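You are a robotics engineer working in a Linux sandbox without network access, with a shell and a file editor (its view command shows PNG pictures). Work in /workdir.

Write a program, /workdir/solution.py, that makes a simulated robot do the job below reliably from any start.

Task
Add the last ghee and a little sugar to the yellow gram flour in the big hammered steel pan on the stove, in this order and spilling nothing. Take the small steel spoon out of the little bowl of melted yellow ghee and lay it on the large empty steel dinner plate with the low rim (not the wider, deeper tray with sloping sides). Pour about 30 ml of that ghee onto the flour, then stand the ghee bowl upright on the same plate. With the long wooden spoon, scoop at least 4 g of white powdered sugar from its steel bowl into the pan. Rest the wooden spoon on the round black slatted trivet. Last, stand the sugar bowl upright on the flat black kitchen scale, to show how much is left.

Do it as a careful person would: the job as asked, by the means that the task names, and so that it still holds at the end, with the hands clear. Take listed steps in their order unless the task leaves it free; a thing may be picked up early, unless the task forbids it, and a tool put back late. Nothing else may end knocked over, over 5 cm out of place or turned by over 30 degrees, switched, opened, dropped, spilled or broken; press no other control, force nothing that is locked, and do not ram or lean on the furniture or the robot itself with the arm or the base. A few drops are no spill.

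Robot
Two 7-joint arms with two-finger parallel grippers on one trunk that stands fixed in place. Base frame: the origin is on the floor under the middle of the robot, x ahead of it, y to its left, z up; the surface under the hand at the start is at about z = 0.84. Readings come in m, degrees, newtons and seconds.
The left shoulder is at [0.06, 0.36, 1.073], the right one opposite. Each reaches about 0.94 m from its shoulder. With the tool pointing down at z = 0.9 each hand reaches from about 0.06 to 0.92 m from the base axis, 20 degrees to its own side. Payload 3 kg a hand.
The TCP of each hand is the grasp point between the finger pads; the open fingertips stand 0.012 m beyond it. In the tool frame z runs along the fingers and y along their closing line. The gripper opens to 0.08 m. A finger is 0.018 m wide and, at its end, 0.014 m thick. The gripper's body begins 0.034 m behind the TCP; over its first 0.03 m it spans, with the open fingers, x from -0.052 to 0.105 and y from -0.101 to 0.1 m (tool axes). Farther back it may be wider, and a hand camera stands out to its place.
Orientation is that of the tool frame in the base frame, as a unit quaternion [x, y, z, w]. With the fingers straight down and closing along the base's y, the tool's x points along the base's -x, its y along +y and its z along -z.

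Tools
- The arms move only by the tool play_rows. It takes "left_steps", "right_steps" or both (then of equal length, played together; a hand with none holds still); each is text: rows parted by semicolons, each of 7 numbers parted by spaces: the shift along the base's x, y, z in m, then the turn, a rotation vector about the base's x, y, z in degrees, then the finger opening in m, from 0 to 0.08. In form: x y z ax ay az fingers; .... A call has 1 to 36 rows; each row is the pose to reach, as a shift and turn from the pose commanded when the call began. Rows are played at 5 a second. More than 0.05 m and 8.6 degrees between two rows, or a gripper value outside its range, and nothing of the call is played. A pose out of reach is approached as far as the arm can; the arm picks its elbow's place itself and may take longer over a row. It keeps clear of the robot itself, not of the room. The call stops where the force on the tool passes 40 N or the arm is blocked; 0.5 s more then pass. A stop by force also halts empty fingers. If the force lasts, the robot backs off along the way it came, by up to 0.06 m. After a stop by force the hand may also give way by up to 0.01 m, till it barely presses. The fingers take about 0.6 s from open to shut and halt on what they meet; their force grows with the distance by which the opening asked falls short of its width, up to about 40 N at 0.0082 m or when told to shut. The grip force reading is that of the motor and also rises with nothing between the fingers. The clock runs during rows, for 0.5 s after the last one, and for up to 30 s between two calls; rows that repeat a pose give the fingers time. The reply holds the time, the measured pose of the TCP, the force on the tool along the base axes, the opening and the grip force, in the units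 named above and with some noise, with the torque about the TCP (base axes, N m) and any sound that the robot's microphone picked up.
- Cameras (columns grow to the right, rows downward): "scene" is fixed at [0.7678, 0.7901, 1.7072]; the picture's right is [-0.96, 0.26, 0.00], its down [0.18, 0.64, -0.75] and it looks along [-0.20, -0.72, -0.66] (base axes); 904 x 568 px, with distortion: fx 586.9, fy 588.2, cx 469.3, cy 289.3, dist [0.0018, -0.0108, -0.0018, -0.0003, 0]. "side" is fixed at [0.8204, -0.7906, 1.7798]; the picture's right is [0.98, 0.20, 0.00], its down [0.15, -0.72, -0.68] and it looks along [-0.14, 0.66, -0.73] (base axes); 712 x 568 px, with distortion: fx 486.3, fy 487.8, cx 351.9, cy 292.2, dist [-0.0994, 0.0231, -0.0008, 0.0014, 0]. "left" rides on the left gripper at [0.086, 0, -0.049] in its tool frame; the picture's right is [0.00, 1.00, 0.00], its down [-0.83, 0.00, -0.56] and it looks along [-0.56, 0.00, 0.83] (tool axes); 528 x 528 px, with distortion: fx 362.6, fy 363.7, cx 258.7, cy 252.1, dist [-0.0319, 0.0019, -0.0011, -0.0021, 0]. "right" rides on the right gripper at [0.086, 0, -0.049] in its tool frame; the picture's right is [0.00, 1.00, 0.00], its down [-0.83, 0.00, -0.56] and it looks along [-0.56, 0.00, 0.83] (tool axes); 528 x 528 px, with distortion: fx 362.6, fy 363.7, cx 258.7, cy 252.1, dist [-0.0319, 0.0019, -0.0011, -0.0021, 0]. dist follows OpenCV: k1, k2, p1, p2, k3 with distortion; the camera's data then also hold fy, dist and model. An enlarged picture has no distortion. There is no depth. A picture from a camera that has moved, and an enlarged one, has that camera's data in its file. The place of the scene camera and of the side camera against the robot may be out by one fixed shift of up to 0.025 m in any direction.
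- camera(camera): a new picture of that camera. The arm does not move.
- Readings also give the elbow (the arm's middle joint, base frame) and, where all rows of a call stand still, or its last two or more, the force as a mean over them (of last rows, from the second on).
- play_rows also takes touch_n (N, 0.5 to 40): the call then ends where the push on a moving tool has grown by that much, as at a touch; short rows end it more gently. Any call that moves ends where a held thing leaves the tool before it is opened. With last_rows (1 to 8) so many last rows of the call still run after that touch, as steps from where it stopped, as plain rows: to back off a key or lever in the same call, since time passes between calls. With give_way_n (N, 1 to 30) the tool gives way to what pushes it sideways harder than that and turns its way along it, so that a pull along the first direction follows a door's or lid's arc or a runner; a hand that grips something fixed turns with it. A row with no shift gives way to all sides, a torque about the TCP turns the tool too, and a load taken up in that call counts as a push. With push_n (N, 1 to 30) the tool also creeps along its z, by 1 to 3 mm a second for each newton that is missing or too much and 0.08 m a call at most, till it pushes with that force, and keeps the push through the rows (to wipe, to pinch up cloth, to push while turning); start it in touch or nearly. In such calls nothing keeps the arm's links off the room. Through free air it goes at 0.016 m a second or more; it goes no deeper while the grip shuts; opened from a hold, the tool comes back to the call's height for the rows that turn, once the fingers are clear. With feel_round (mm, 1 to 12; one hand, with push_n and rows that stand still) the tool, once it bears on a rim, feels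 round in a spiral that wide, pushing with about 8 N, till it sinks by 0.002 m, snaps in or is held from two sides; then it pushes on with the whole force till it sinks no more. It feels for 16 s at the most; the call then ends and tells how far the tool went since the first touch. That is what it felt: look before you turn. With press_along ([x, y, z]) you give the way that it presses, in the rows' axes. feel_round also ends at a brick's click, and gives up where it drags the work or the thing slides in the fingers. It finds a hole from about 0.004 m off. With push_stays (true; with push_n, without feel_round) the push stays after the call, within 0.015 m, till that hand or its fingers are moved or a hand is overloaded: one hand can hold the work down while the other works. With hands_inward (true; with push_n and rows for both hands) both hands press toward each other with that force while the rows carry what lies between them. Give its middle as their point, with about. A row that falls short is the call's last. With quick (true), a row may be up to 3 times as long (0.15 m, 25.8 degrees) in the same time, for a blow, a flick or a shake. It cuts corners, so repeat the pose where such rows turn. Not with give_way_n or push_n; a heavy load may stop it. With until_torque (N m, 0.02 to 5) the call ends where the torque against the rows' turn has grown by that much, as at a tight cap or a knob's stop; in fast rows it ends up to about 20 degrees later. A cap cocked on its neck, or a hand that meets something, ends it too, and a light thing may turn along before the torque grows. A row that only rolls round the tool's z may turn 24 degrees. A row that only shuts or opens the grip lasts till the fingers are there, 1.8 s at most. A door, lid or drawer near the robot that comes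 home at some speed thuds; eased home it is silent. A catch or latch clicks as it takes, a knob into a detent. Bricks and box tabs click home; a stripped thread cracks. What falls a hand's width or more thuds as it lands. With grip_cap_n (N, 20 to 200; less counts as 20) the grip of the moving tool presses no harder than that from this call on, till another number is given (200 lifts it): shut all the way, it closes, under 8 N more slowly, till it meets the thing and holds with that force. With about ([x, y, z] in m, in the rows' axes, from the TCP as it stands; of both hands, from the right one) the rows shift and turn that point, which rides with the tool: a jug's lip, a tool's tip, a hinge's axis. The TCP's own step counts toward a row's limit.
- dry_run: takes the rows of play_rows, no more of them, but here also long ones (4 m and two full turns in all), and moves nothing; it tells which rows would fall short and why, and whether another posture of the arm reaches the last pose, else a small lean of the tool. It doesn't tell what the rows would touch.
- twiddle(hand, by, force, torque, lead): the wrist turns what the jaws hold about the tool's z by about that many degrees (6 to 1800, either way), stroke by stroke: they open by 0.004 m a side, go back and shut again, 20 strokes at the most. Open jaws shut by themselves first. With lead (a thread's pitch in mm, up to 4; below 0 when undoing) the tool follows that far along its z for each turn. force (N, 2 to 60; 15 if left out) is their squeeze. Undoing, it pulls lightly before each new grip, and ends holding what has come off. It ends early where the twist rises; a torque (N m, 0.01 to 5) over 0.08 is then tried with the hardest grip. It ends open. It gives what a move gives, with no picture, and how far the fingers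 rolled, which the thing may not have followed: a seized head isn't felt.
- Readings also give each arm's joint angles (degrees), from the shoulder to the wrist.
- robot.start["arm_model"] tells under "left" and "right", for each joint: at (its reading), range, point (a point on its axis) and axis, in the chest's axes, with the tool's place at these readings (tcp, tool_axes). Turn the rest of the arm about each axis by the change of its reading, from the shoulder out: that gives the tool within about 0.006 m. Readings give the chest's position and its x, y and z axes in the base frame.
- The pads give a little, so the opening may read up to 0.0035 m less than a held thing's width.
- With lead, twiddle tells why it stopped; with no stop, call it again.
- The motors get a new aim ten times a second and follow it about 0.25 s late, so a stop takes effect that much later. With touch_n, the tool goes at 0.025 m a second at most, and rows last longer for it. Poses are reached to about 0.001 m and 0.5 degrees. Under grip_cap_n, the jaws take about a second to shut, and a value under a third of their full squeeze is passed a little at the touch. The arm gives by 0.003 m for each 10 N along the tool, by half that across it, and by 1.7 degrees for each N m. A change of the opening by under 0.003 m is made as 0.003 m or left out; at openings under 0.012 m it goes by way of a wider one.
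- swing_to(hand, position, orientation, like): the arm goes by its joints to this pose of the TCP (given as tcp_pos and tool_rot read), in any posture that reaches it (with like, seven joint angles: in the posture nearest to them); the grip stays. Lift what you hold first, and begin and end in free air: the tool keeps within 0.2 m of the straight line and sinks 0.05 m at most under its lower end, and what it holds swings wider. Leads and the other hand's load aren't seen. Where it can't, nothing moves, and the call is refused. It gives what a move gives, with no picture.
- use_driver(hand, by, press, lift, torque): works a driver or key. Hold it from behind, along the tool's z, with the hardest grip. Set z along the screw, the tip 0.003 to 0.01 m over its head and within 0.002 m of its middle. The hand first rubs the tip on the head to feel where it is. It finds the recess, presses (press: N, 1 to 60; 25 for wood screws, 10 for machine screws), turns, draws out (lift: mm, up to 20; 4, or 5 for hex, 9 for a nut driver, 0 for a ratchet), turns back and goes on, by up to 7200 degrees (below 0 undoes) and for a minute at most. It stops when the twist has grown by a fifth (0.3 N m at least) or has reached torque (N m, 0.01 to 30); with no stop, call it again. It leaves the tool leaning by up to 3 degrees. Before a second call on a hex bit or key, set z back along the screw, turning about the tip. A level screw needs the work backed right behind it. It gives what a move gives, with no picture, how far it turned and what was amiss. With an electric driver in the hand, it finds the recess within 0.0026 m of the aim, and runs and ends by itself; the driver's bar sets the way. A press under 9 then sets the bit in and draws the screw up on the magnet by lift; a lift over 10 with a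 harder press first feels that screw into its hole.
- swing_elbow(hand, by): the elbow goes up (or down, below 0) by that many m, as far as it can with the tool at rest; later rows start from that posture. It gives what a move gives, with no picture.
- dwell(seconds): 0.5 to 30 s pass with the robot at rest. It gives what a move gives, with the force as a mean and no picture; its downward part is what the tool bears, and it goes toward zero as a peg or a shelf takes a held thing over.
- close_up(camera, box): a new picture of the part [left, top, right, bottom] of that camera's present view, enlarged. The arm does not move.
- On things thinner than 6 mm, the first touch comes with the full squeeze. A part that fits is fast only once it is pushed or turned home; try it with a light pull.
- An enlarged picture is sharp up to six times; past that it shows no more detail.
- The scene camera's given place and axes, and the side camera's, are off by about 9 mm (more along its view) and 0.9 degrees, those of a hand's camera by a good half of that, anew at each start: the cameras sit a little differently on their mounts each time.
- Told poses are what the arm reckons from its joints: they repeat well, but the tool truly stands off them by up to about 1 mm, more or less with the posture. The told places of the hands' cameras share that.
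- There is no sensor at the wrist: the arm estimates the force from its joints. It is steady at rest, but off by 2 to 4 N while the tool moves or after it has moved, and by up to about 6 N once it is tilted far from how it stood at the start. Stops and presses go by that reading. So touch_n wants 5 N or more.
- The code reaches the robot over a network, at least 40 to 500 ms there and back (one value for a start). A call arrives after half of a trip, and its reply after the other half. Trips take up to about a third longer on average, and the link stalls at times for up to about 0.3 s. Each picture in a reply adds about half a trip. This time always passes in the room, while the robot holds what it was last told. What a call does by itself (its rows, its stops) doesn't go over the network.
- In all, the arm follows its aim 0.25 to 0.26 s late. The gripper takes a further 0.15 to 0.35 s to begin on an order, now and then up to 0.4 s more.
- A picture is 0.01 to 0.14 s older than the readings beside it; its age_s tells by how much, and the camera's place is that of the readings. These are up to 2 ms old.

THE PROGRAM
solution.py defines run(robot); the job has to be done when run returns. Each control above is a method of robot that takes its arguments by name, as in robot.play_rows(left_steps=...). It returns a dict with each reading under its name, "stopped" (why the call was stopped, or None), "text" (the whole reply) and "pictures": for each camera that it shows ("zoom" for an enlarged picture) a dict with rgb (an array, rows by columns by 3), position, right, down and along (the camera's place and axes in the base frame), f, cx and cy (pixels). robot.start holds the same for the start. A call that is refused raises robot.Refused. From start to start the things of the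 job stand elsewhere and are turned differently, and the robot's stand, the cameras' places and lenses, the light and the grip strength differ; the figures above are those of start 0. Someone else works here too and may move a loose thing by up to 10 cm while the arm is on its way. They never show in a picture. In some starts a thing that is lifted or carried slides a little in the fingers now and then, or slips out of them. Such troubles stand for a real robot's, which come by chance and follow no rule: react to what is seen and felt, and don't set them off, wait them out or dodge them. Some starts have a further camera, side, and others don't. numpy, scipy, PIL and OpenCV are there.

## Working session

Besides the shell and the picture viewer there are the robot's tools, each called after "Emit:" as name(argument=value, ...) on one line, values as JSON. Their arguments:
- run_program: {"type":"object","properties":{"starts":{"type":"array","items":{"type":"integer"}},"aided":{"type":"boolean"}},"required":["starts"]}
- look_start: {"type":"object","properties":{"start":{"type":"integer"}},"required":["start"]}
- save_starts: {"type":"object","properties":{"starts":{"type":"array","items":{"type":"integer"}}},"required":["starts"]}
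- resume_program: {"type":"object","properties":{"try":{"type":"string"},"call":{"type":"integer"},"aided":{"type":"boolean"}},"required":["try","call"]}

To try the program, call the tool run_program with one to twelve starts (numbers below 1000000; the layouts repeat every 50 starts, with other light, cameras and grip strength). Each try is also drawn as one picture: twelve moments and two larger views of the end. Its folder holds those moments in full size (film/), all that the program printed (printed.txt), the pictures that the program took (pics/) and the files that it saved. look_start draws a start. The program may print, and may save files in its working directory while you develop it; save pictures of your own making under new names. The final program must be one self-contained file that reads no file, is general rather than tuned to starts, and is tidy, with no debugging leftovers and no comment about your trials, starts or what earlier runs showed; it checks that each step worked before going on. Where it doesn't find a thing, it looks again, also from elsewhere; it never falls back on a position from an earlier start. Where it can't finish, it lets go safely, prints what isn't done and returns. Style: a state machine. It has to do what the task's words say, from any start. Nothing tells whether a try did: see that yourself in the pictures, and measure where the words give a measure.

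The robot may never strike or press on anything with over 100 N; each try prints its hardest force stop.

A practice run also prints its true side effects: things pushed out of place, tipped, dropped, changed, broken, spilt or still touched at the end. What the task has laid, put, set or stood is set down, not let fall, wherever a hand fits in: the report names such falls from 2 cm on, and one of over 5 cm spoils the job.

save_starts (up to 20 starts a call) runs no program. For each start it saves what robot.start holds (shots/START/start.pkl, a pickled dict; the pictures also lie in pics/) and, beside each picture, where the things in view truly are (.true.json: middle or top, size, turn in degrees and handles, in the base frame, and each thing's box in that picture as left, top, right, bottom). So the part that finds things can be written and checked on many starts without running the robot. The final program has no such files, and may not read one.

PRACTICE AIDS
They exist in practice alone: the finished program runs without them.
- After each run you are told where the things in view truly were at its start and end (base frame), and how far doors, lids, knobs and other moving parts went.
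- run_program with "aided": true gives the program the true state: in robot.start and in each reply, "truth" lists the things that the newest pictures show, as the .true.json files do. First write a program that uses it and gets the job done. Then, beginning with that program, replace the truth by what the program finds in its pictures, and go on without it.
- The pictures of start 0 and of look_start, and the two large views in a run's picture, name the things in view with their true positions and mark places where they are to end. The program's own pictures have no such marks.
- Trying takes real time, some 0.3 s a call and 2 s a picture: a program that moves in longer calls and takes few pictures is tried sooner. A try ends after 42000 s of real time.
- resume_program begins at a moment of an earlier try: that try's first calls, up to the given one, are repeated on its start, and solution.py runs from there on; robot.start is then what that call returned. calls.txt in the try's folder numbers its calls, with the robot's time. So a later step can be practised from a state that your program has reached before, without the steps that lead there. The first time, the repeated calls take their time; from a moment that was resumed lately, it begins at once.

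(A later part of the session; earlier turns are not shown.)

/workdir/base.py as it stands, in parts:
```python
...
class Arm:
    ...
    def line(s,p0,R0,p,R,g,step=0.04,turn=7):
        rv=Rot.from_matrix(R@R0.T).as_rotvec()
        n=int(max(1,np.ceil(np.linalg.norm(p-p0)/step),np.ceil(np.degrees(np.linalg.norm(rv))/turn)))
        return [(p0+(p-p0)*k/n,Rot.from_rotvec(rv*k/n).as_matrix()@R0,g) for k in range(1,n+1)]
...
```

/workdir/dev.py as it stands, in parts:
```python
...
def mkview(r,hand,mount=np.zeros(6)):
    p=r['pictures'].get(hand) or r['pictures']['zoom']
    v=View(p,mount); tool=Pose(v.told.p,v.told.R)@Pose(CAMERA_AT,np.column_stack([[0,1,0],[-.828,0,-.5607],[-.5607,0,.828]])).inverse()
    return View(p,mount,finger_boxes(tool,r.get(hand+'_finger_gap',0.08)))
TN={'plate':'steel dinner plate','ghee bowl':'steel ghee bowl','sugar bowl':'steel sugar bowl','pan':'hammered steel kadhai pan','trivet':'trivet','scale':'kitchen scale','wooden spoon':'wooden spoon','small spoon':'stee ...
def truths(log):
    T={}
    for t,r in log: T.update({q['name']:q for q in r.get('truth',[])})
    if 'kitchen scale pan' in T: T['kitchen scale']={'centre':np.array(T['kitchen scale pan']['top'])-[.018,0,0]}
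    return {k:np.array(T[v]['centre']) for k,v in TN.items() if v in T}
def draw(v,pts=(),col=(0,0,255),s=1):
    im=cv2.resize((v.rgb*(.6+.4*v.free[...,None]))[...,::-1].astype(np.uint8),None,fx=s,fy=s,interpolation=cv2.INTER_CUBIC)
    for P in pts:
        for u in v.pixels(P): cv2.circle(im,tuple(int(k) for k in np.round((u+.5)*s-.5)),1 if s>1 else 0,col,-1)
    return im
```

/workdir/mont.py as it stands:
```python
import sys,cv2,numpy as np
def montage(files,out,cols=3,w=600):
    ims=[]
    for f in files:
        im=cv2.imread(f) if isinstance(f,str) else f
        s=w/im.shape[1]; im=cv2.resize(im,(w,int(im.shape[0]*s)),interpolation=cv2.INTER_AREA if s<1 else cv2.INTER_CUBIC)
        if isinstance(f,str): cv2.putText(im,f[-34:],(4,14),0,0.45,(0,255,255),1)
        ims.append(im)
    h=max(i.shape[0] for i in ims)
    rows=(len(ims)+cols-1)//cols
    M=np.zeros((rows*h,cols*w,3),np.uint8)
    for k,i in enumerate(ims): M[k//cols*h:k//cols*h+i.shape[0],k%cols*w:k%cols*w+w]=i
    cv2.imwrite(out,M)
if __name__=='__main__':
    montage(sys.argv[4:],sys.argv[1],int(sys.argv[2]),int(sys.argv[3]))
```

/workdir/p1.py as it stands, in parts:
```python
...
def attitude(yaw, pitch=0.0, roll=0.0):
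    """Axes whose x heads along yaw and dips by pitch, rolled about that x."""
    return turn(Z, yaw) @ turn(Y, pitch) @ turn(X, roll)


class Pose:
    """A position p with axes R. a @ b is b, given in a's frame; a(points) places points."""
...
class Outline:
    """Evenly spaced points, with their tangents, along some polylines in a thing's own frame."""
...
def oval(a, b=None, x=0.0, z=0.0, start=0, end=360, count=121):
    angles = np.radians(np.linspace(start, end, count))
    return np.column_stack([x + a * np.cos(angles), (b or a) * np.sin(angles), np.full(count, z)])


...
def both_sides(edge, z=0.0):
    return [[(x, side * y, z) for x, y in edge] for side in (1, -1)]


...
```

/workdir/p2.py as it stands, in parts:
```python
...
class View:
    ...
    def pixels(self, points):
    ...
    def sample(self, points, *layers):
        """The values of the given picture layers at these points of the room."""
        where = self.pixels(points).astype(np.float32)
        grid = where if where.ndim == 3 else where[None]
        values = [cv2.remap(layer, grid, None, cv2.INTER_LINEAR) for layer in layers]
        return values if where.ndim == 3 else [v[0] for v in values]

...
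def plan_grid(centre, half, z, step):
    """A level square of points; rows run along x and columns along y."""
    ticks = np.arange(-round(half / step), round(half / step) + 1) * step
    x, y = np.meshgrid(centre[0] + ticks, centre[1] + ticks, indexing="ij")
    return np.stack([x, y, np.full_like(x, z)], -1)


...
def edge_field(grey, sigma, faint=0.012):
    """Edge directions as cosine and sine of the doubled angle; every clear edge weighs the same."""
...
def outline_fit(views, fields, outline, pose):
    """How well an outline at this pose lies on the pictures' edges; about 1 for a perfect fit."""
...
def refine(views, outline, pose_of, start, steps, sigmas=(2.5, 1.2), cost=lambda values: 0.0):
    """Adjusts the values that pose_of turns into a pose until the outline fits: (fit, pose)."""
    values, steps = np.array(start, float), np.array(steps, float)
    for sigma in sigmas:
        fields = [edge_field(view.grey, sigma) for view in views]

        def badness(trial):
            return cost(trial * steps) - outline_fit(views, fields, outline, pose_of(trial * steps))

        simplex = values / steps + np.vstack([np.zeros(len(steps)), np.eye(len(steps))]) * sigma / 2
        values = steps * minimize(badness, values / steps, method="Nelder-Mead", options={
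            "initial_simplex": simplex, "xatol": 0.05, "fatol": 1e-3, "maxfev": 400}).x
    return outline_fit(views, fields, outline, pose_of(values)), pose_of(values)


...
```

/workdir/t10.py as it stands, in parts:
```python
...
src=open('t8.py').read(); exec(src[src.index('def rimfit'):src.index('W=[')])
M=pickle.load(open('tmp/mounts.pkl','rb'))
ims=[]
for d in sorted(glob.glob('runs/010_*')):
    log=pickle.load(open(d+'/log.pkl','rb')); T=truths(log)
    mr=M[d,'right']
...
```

View /workdir/tmp/m.jpg

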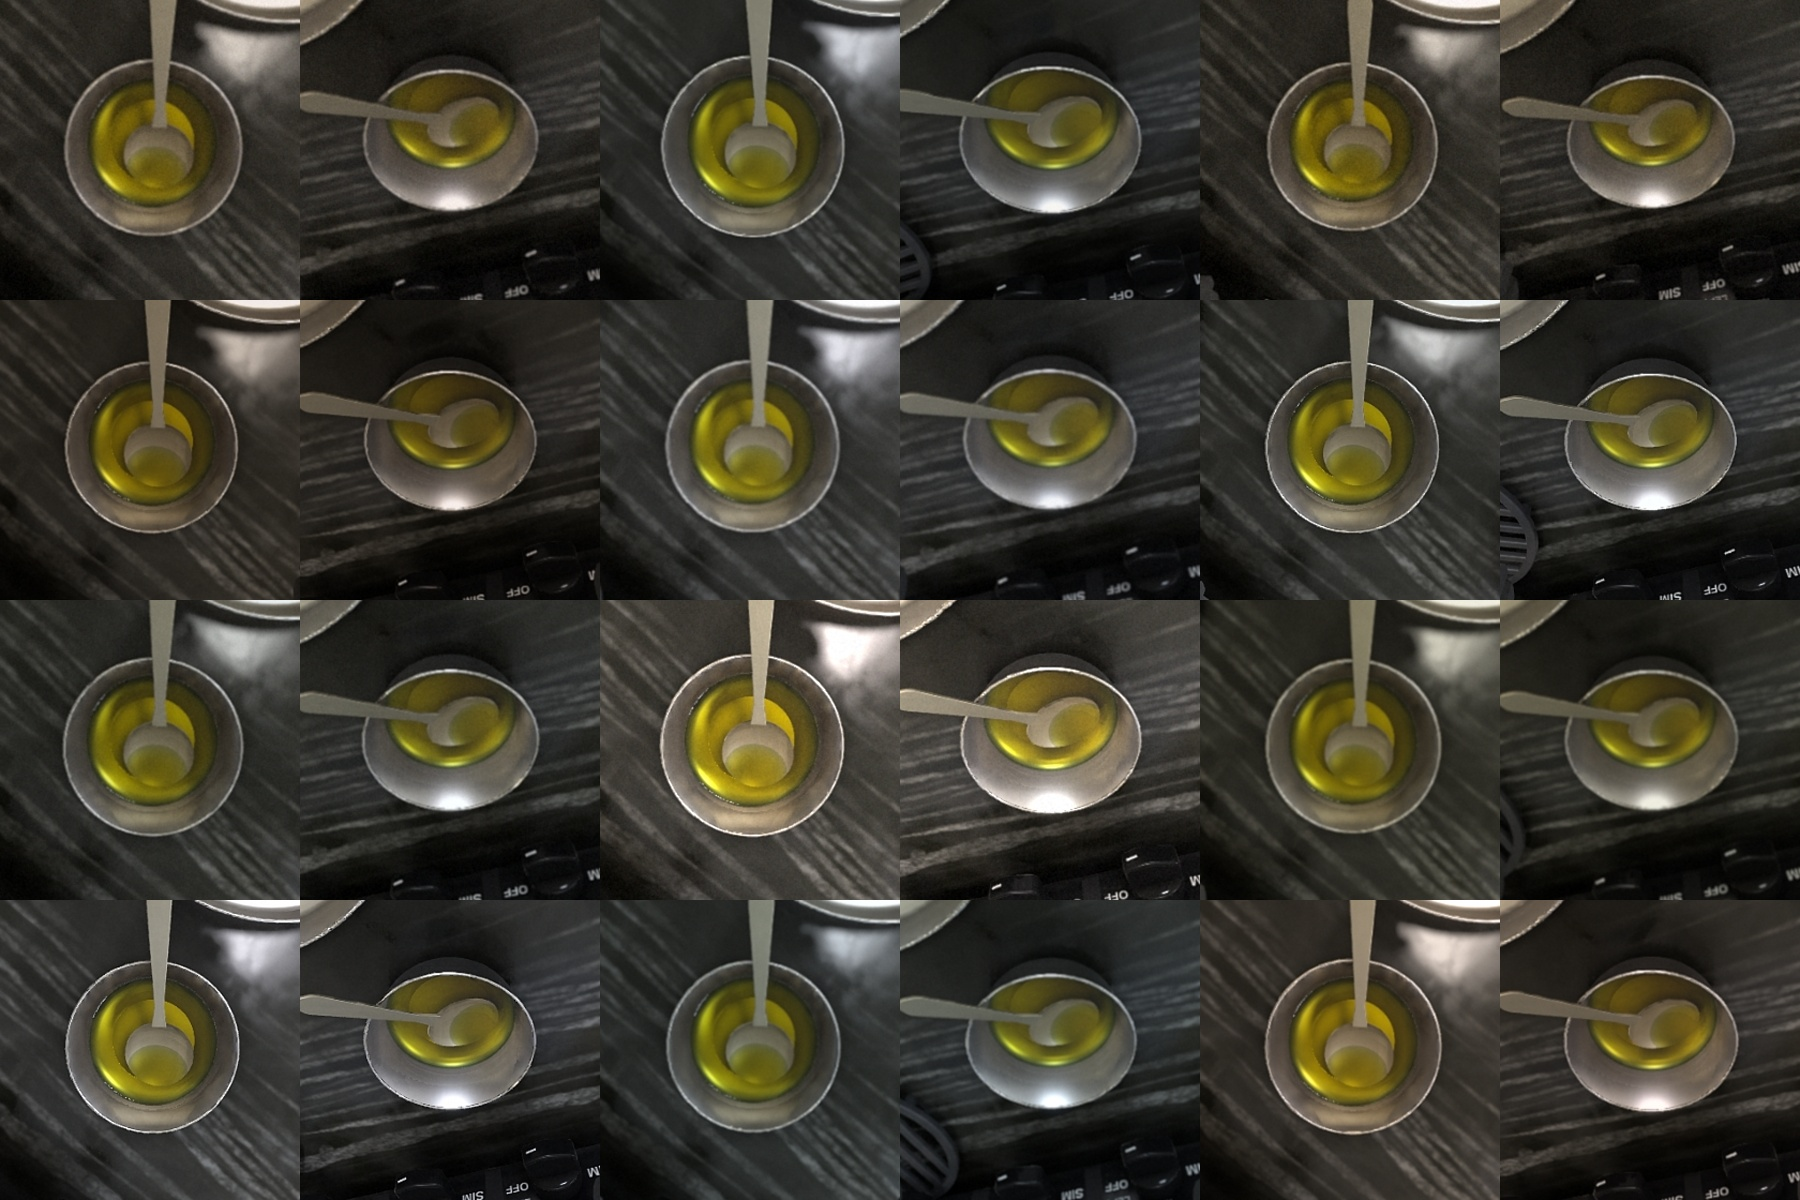

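```bash
cd /workdir
cat > t11.py <<'E'
from dev import *
M=pickle.load(open('tmp/mounts.pkl','rb'))
ims=[]
for d in ['runs/010_start124','runs/010_start106']:
    log=pickle.load(open(d+'/log.pkl','rb')); T=truths(log)
    vs=[mkview(r,'right',M[d,'right']) for k,r in log if k in('R','start')]
    c=T['pan']+[-.4,-.6,0]
    grid=plan_grid(c,.45,.84,.001)[::-1,::-1]
    for v in vs[1:3]:
        im=np.clip(v.sample(grid,v.rgb)[0][...,::-1]*1.5,0,255).astype(np.uint8).copy()
        for k in range(50,901,100):
            cv2.putText(im,'%.2f'%(grid[k,0,0]-T['pan'][0]),(0,k),0,.5,(0,255,255)); cv2.line(im,(0,k),(900,k),(0,90,90))
            cv2.putText(im,'%.2f'%(grid[0,k,1]-T['pan'][1]),(k,14),0,.5,(0,255,255)); cv2.line(im,(k,0),(k,900),(0,90,90))
        ims.append(im)
montage(ims,'tmp/m.jpg',2,800)
E
python3 t11.py
```

```text
(no output)
```

View /workdir/tmp/m.jpg

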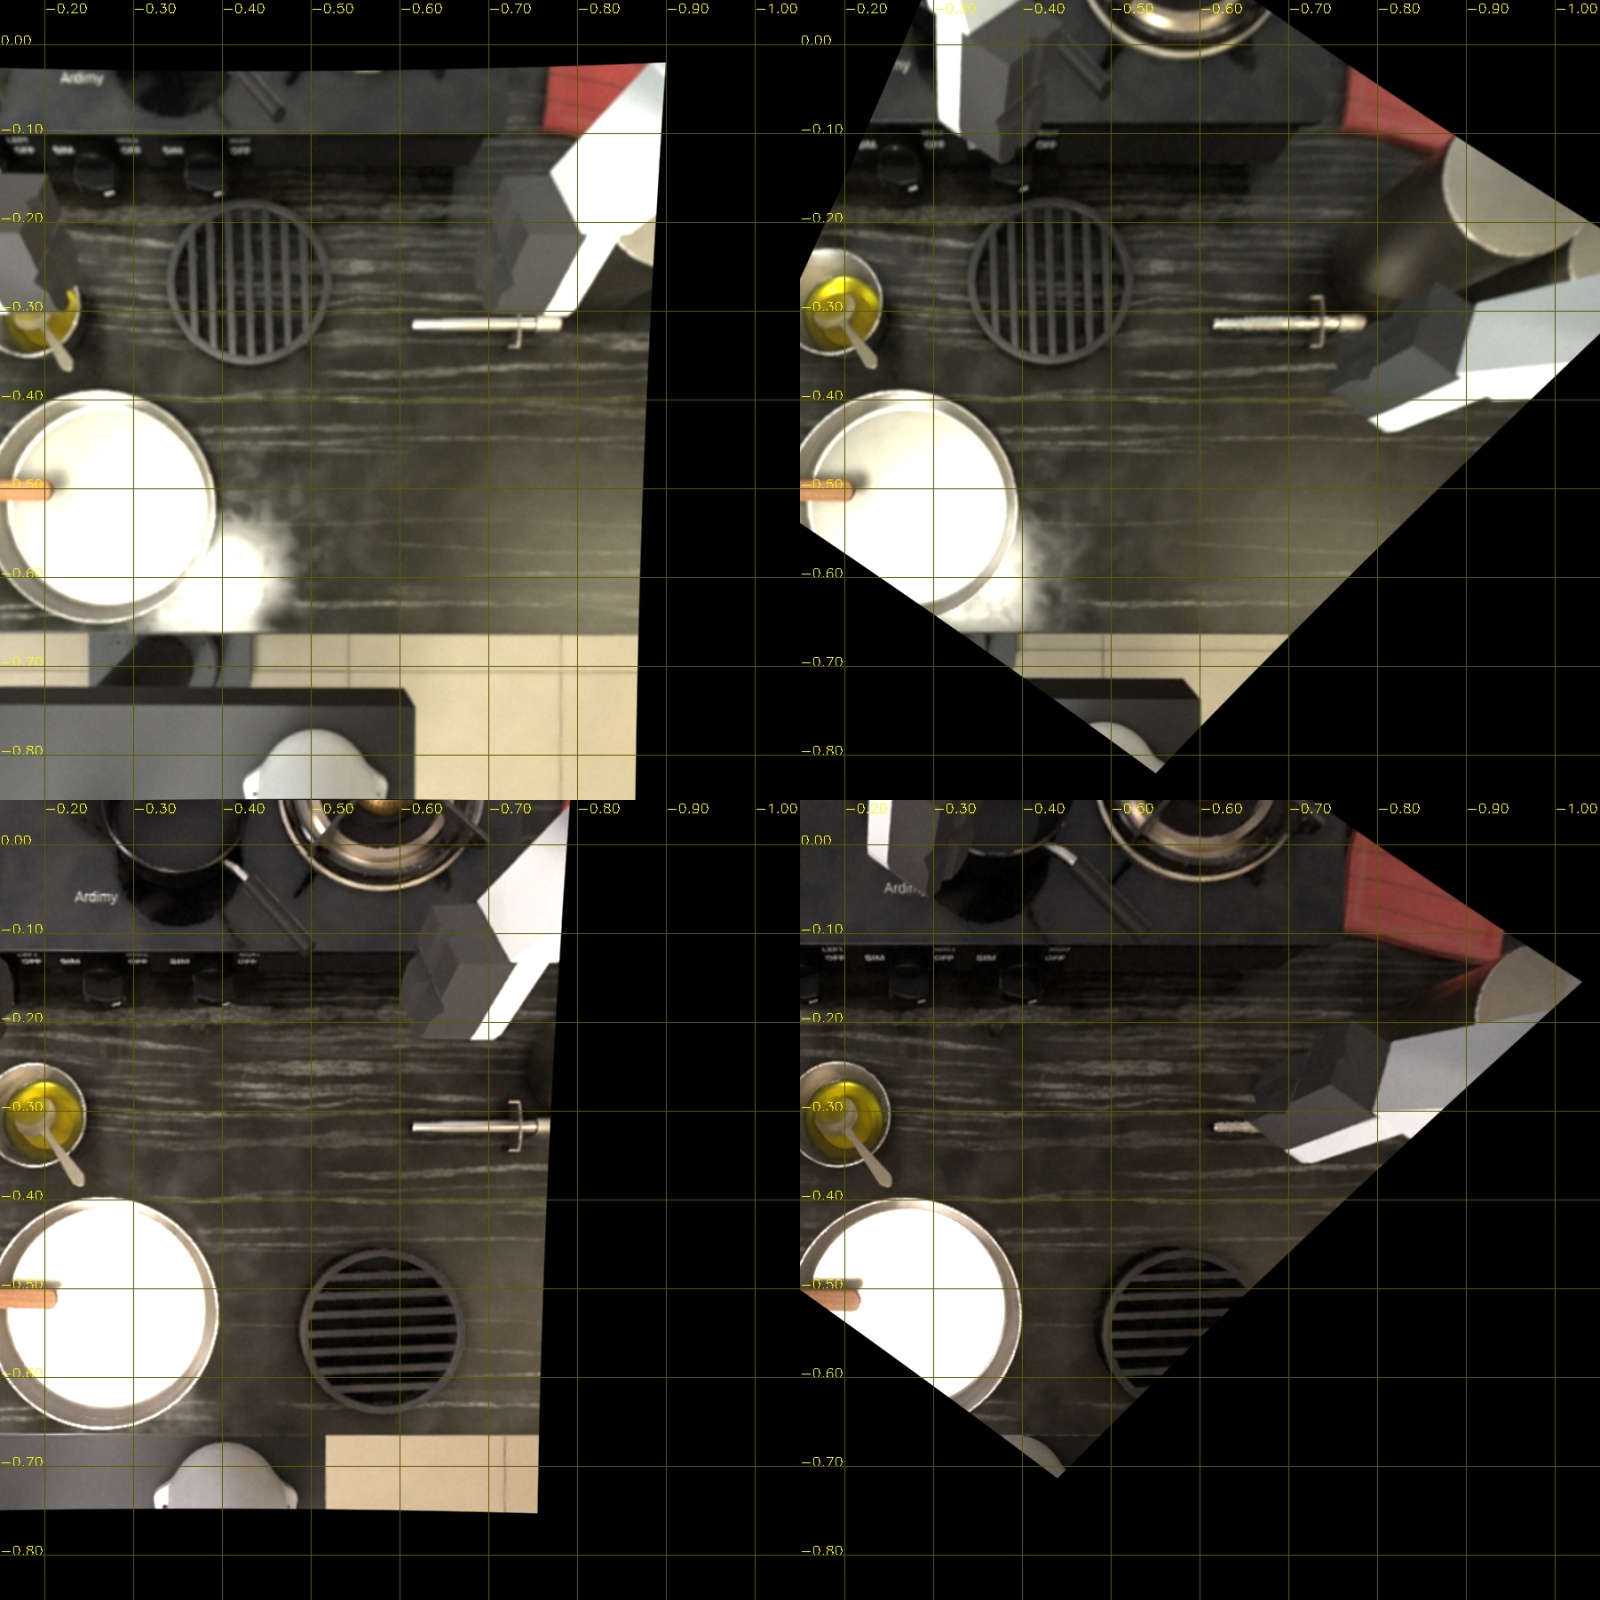

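```bash
cd /workdir
cat > t9.py <<'E'
from dev import *
g=lambda log,t:[np.ascontiguousarray(list(r['pictures'].values())[0]['rgb'][...,::-1]) for k,r in log if k in t]
a=pickle.load(open('runs/009_start0/log.pkl','rb')); b=pickle.load(open('runs/006_start0/log.pkl','rb'))
montage(g(a,['at','up'])+g(a,['s'])[-1:]+g(b,['at'])+g(b,['up'])[1:]+g(b,['dn','p']),'tmp/m.jpg',4,480)
E
python3 t9.py
```

```text
(no output)
```

View /workdir/tmp/m.jpg

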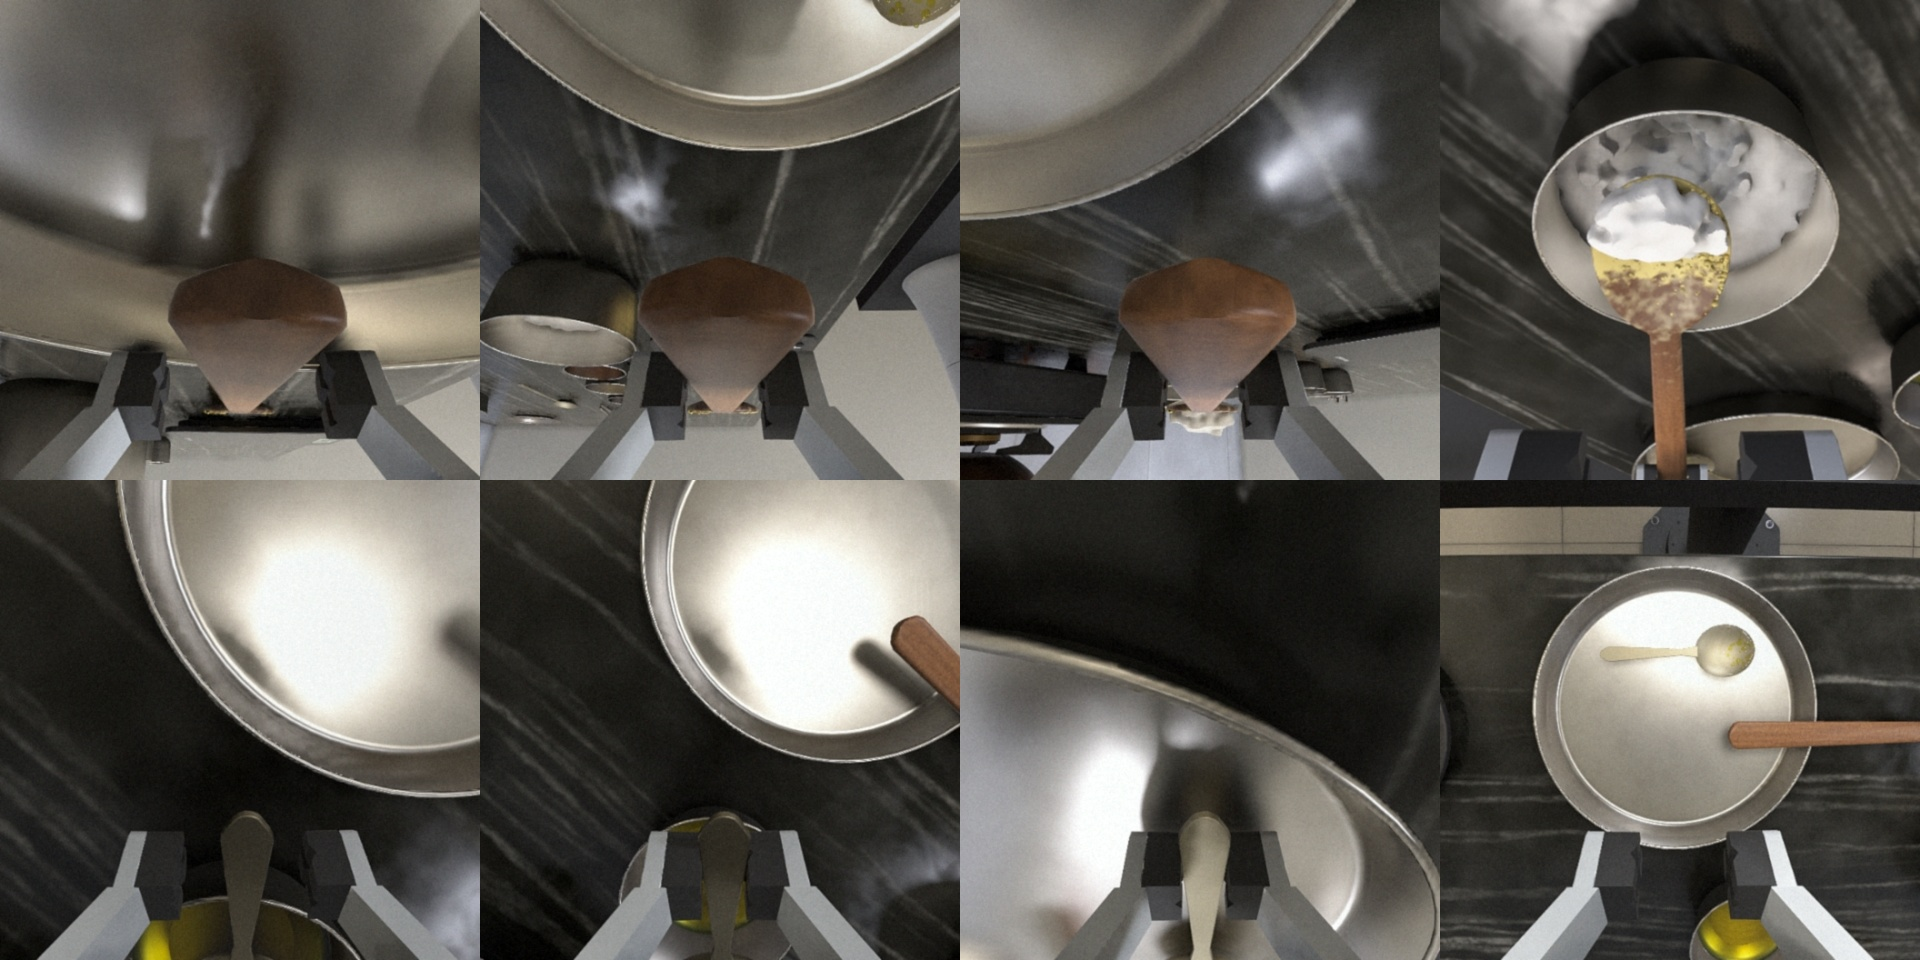

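```bash
cd /workdir; cat > t12.py <<'E'
from dev import *
M=pickle.load(open('tmp/mounts.pkl','rb'))
D=[]
for d in sorted(glob.glob('runs/010_*'))[::2]:
    log=pickle.load(open(d+'/log.pkl','rb')); T=truths(log)
    D.append((T,{t:[mkview(r,'right',M[d,'right']) for k,r in log if k==t] for t in('w','gs')}))
def wood(q):
    e,w0,w1,hx,a,b,hz,z=q
    return Outline(*both_sides([(e,0),(e+.002,w0*.6),(e+.009,w0),(hx-a,w1)],z),oval(a,b,hx,hz,-160,160))
def small(q):
    e,w0,w1,hx,a,b,hz,z=q
    return Outline(*both_sides([(e,0),(e+.0025,w0*.6),(e+.0095,w0),(0.002,w1),(hx-a,w1*1.6)],z),oval(a,b,hx,hz,-165,165),spacing=.001)
for name,tag,mk,q0,R in (('wooden spoon','w',wood,[-.17,.0115,.0083,.117,.05,.031,.003,0],attitude(90,6)),('small spoon','gs',small,[-.0705,.0068,.003,.043,.0275,.0235,.004,.004],attitude(40,29))):
    F=[[edge_field(v.grey,1.2) for v in V[tag]] for T,V in D]
    def bad(q):
        o=mk(q/1000); return -np.mean([outline_fit(V[tag],f,o,Pose(T[name],R)) for (T,V),f in zip(D,F)])
    q=np.array(q0)*1000; print(bad(q))
    for rep in range(2):
        r=minimize(bad,q,method='Nelder-Mead',options=dict(initial_simplex=q+np.vstack([np.zeros(8),np.eye(8)*1.5]),maxfev=500)); q=r.x
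    print(name,q.round(1),r.fun)
    ims=[]
    for T,V in D[:2]:
        for v in V[tag]:
            im=draw(v,[Pose(T[name],R)(mk(q/1000).points[::3])],s=3); u=(v.pixels(T[name])*3).astype(int); h=(150,540) if tag=='w' else (300,300)
            ims.append(im[max(0,u[1]-h[0]):u[1]+h[0],max(0,u[0]-h[1]):u[0]+h[1]])
    montage(ims,'tmp/%s.jpg'%tag,2 if tag=='w' else 4,900 if tag=='w' else 450)
cv2.imwrite('tmp/m.jpg',np.vstack([cv2.imread('tmp/w.jpg'),cv2.imread('tmp/gs.jpg')]))
E
python3 t12.py
```

```text
-1.2888473574400552
wooden spoon [-169.    11.7    8.7  117.7   50.3   31.8    4.2    3.5] -1.479269229143897
-1.1503229929718803
small spoon [-71.3   7.2   3.1  43.2  27.8  23.3   5.9   4.6] -1.277993248996666
```

View /workdir/tmp/m.jpg

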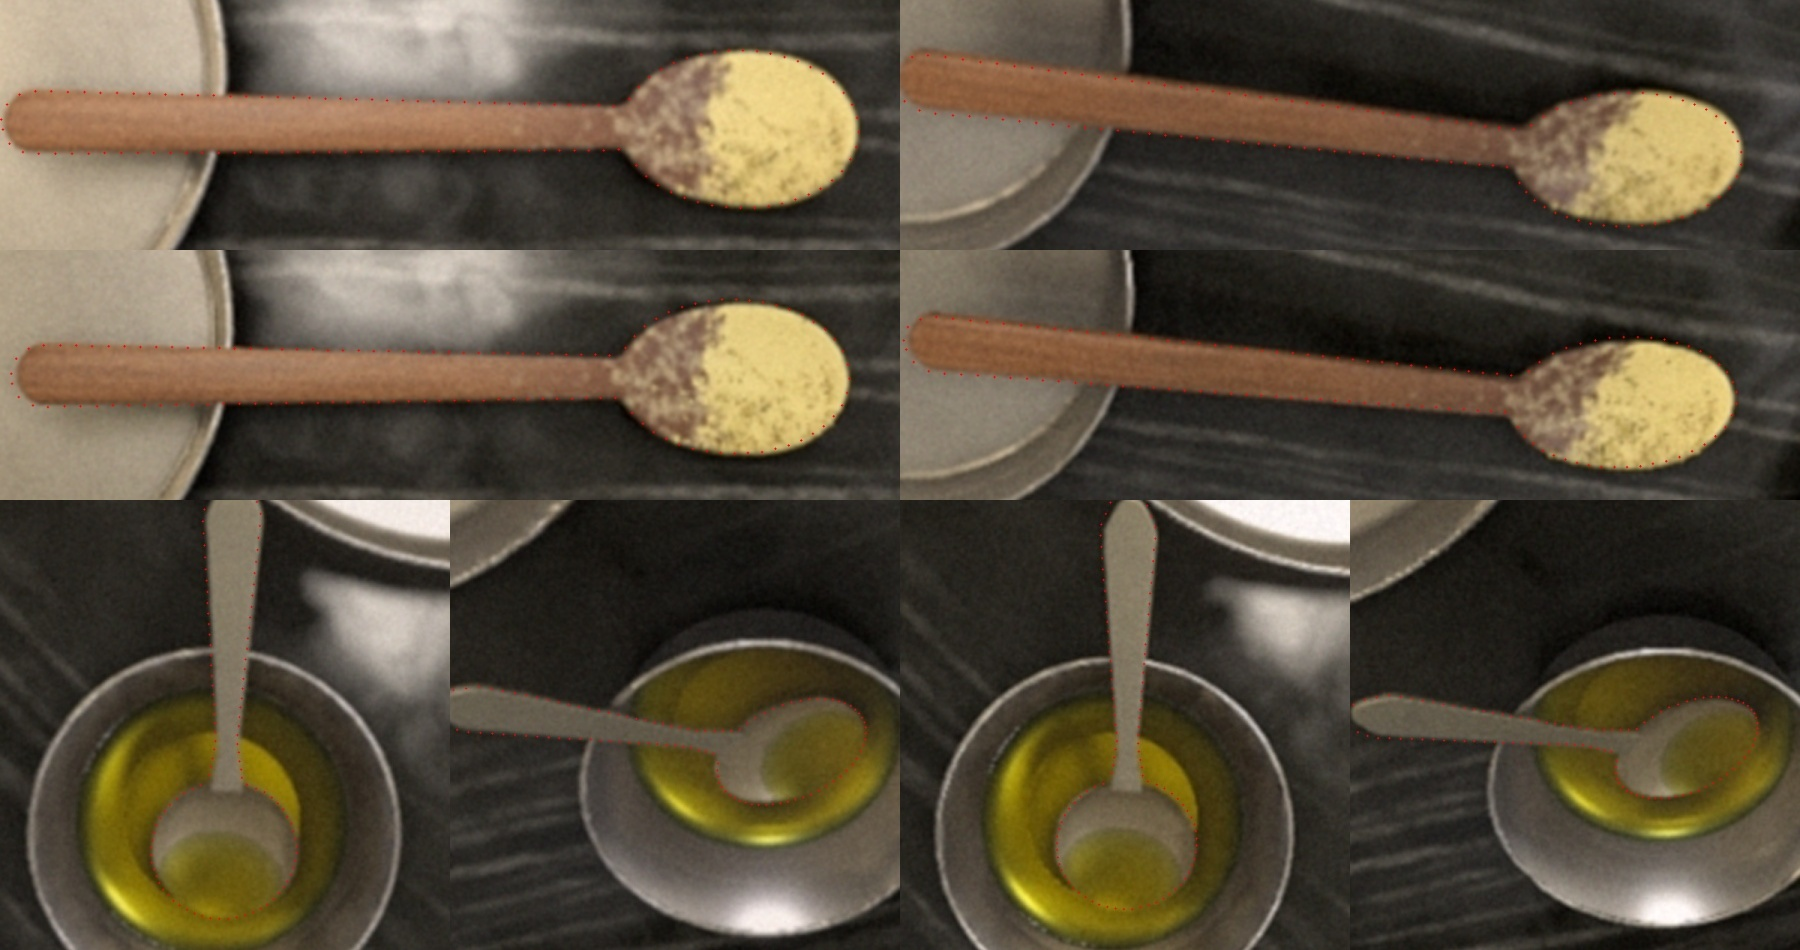

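```bash
cd /workdir; cat t6.py | head -30; cat runs/009_start0/calls.txt | cut -c1-150 | head -12; cat runs/009_start0/printed.txt | cut -c1-220 | head -8; grep -h stopped runs/00*/printed.txt | sort | uniq -c | head
```

```text
from dev import *
M={}
for d in sorted(glob.glob('runs/010_*')):
    log=pickle.load(open(d+'/log.pkl','rb')); T=truths(log); t0=time.time()
    V={}
    for h,tag in (('left','L'),('right','R')):
        V[h]=[mkview(r,h) for t,r in log if t in(tag,'start')]
        M[d,h]=m=calibrate(V[h])
        more=V[h][:]+[mkview(r,h) for t,r in log if t in (('gs','w') if h=='right' else ('pan',))]
        m2=calibrate(more); calibrate(V[h])
        print(d[-3:],h,np.round(m[:3]*1e3,1),np.round(np.degrees(m[3:]),2),'|',np.round(m2[:3]*1e3,1),np.round(np.degrees(m2[3:]),2))
    t1=time.time()
    views=V['left']+V['right']; s=''
    for n in ('plate','ghee bowl','sugar bowl','trivet','scale','pan'):
        DEBUG.clear()
        vs=views if n!='pan' else [V['left'][0],mkview([r for t,r in log if t=='pan'][0],'left',M[d,'left'])]
        p=find(n,vs,(0.55,0) if n!='pan' else (0.9,0.1),0.65 if n!='pan' else 0.4)
        s+=f' {n[:5]} '+(f'{np.round((p.p-T[n])[:2]*1e3).astype(int)}' if p else 'NONE')+''.join(f'({a:.2f},{b:.2f})' for _,a,b in DEBUG)
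    print('   ',s,round(t1-t0),round(time.time()-t1))
pickle.dump(M,open('tmp/mounts.pkl','wb'))
1 1.8 s play_rows
2 4.6 s play_rows
3 6.3 s play_rows
4 6.4 s camera
5 8.0 s play_rows
6 9.8 s play_rows
7 12.3 s dwell
8 12.4 s close_up
9 13.6 s play_rows
10 13.6 s camera
11 16.4 s play_rows
12 18.0 s play_rows
shut 39.0 [0.6446, 0.237, 0.8929] F [1.5, 0.9, 1.3] gap 0.0031 grip 39.8 j [17.1, 23.4, -6.1, 113.9, 7.5, 46.5, -54.2] []
stopped stopped in row 6 (left hand): the force on the tool changed by as much as was asked; the commanded pose now lies on the row's line, as far along as the tool got
left fell short 0.004602648543218915 [0.5035 0.4239 0.9106] [0.50345671 0.42375    0.906     ]
set 46.7 [0.5035, 0.4239, 0.9106] F [1.4, 0.6, -2.3] gap 0.0031 grip 39.9 j [6.1, 0.6, -14.8, 143.8, 3.5, 40.1, -71.8] []
shut 55.6 [0.5035, 0.4235, 0.9109] F [0.9, 0.6, 0.3] gap 0.0031 grip 40.0 j [6.4, 0.4, -14.9, 144.1, 2.5, 39.5, -70.3] []
stopped stopped in row 6 (left hand): the force on the tool changed by as much as was asked; the commanded pose now lies on the row's line, as far along as the tool got
left fell short 0.004723446210289247 [0.6445 0.237  0.8926] [0.64345671 0.23675    0.888     ]
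set 63.3 [0.6445, 0.237, 0.8926] F [-0.4, 0.1, -0.6] gap 0.0031 grip 40.0 j [15.1, 23.5, -4.0, 113.6, 6.6, 47.0, -53.3] []
      1 ['stopped', 'text', 'clock', 'left_tcp_pos', 'left_tool_rot', 'left_contact_force', 'left_ft_torque', 'left_finger_gap', 'left_gripper_force', 'left_joint angles', 'left_elbow', 'right_tcp_pos', 'right_tool_rot', 'right_contact_force', 'right_ft_torque', 'right_finger_gap', 'right_gripper_force', 'right_joint angles', 'right_elbow', "right joints allow a turn about the tool's z of", 'chest position', 'chest axes', 'truth', 'pictures'] []
      3 stopped stopped in row 5 (left hand): the force on the tool changed by as much as was asked; the commanded pose now lies on the row's line, as far along as the tool got
      8 stopped stopped in row 6 (left hand): the force on the tool changed by as much as was asked; the commanded pose now lies on the row's line, as far along as the tool got
      1 stopped stopped in row 6 (right hand): the force on the tool changed by as much as was asked; the commanded pose now lies on the row's line, as far along as the tool got
```

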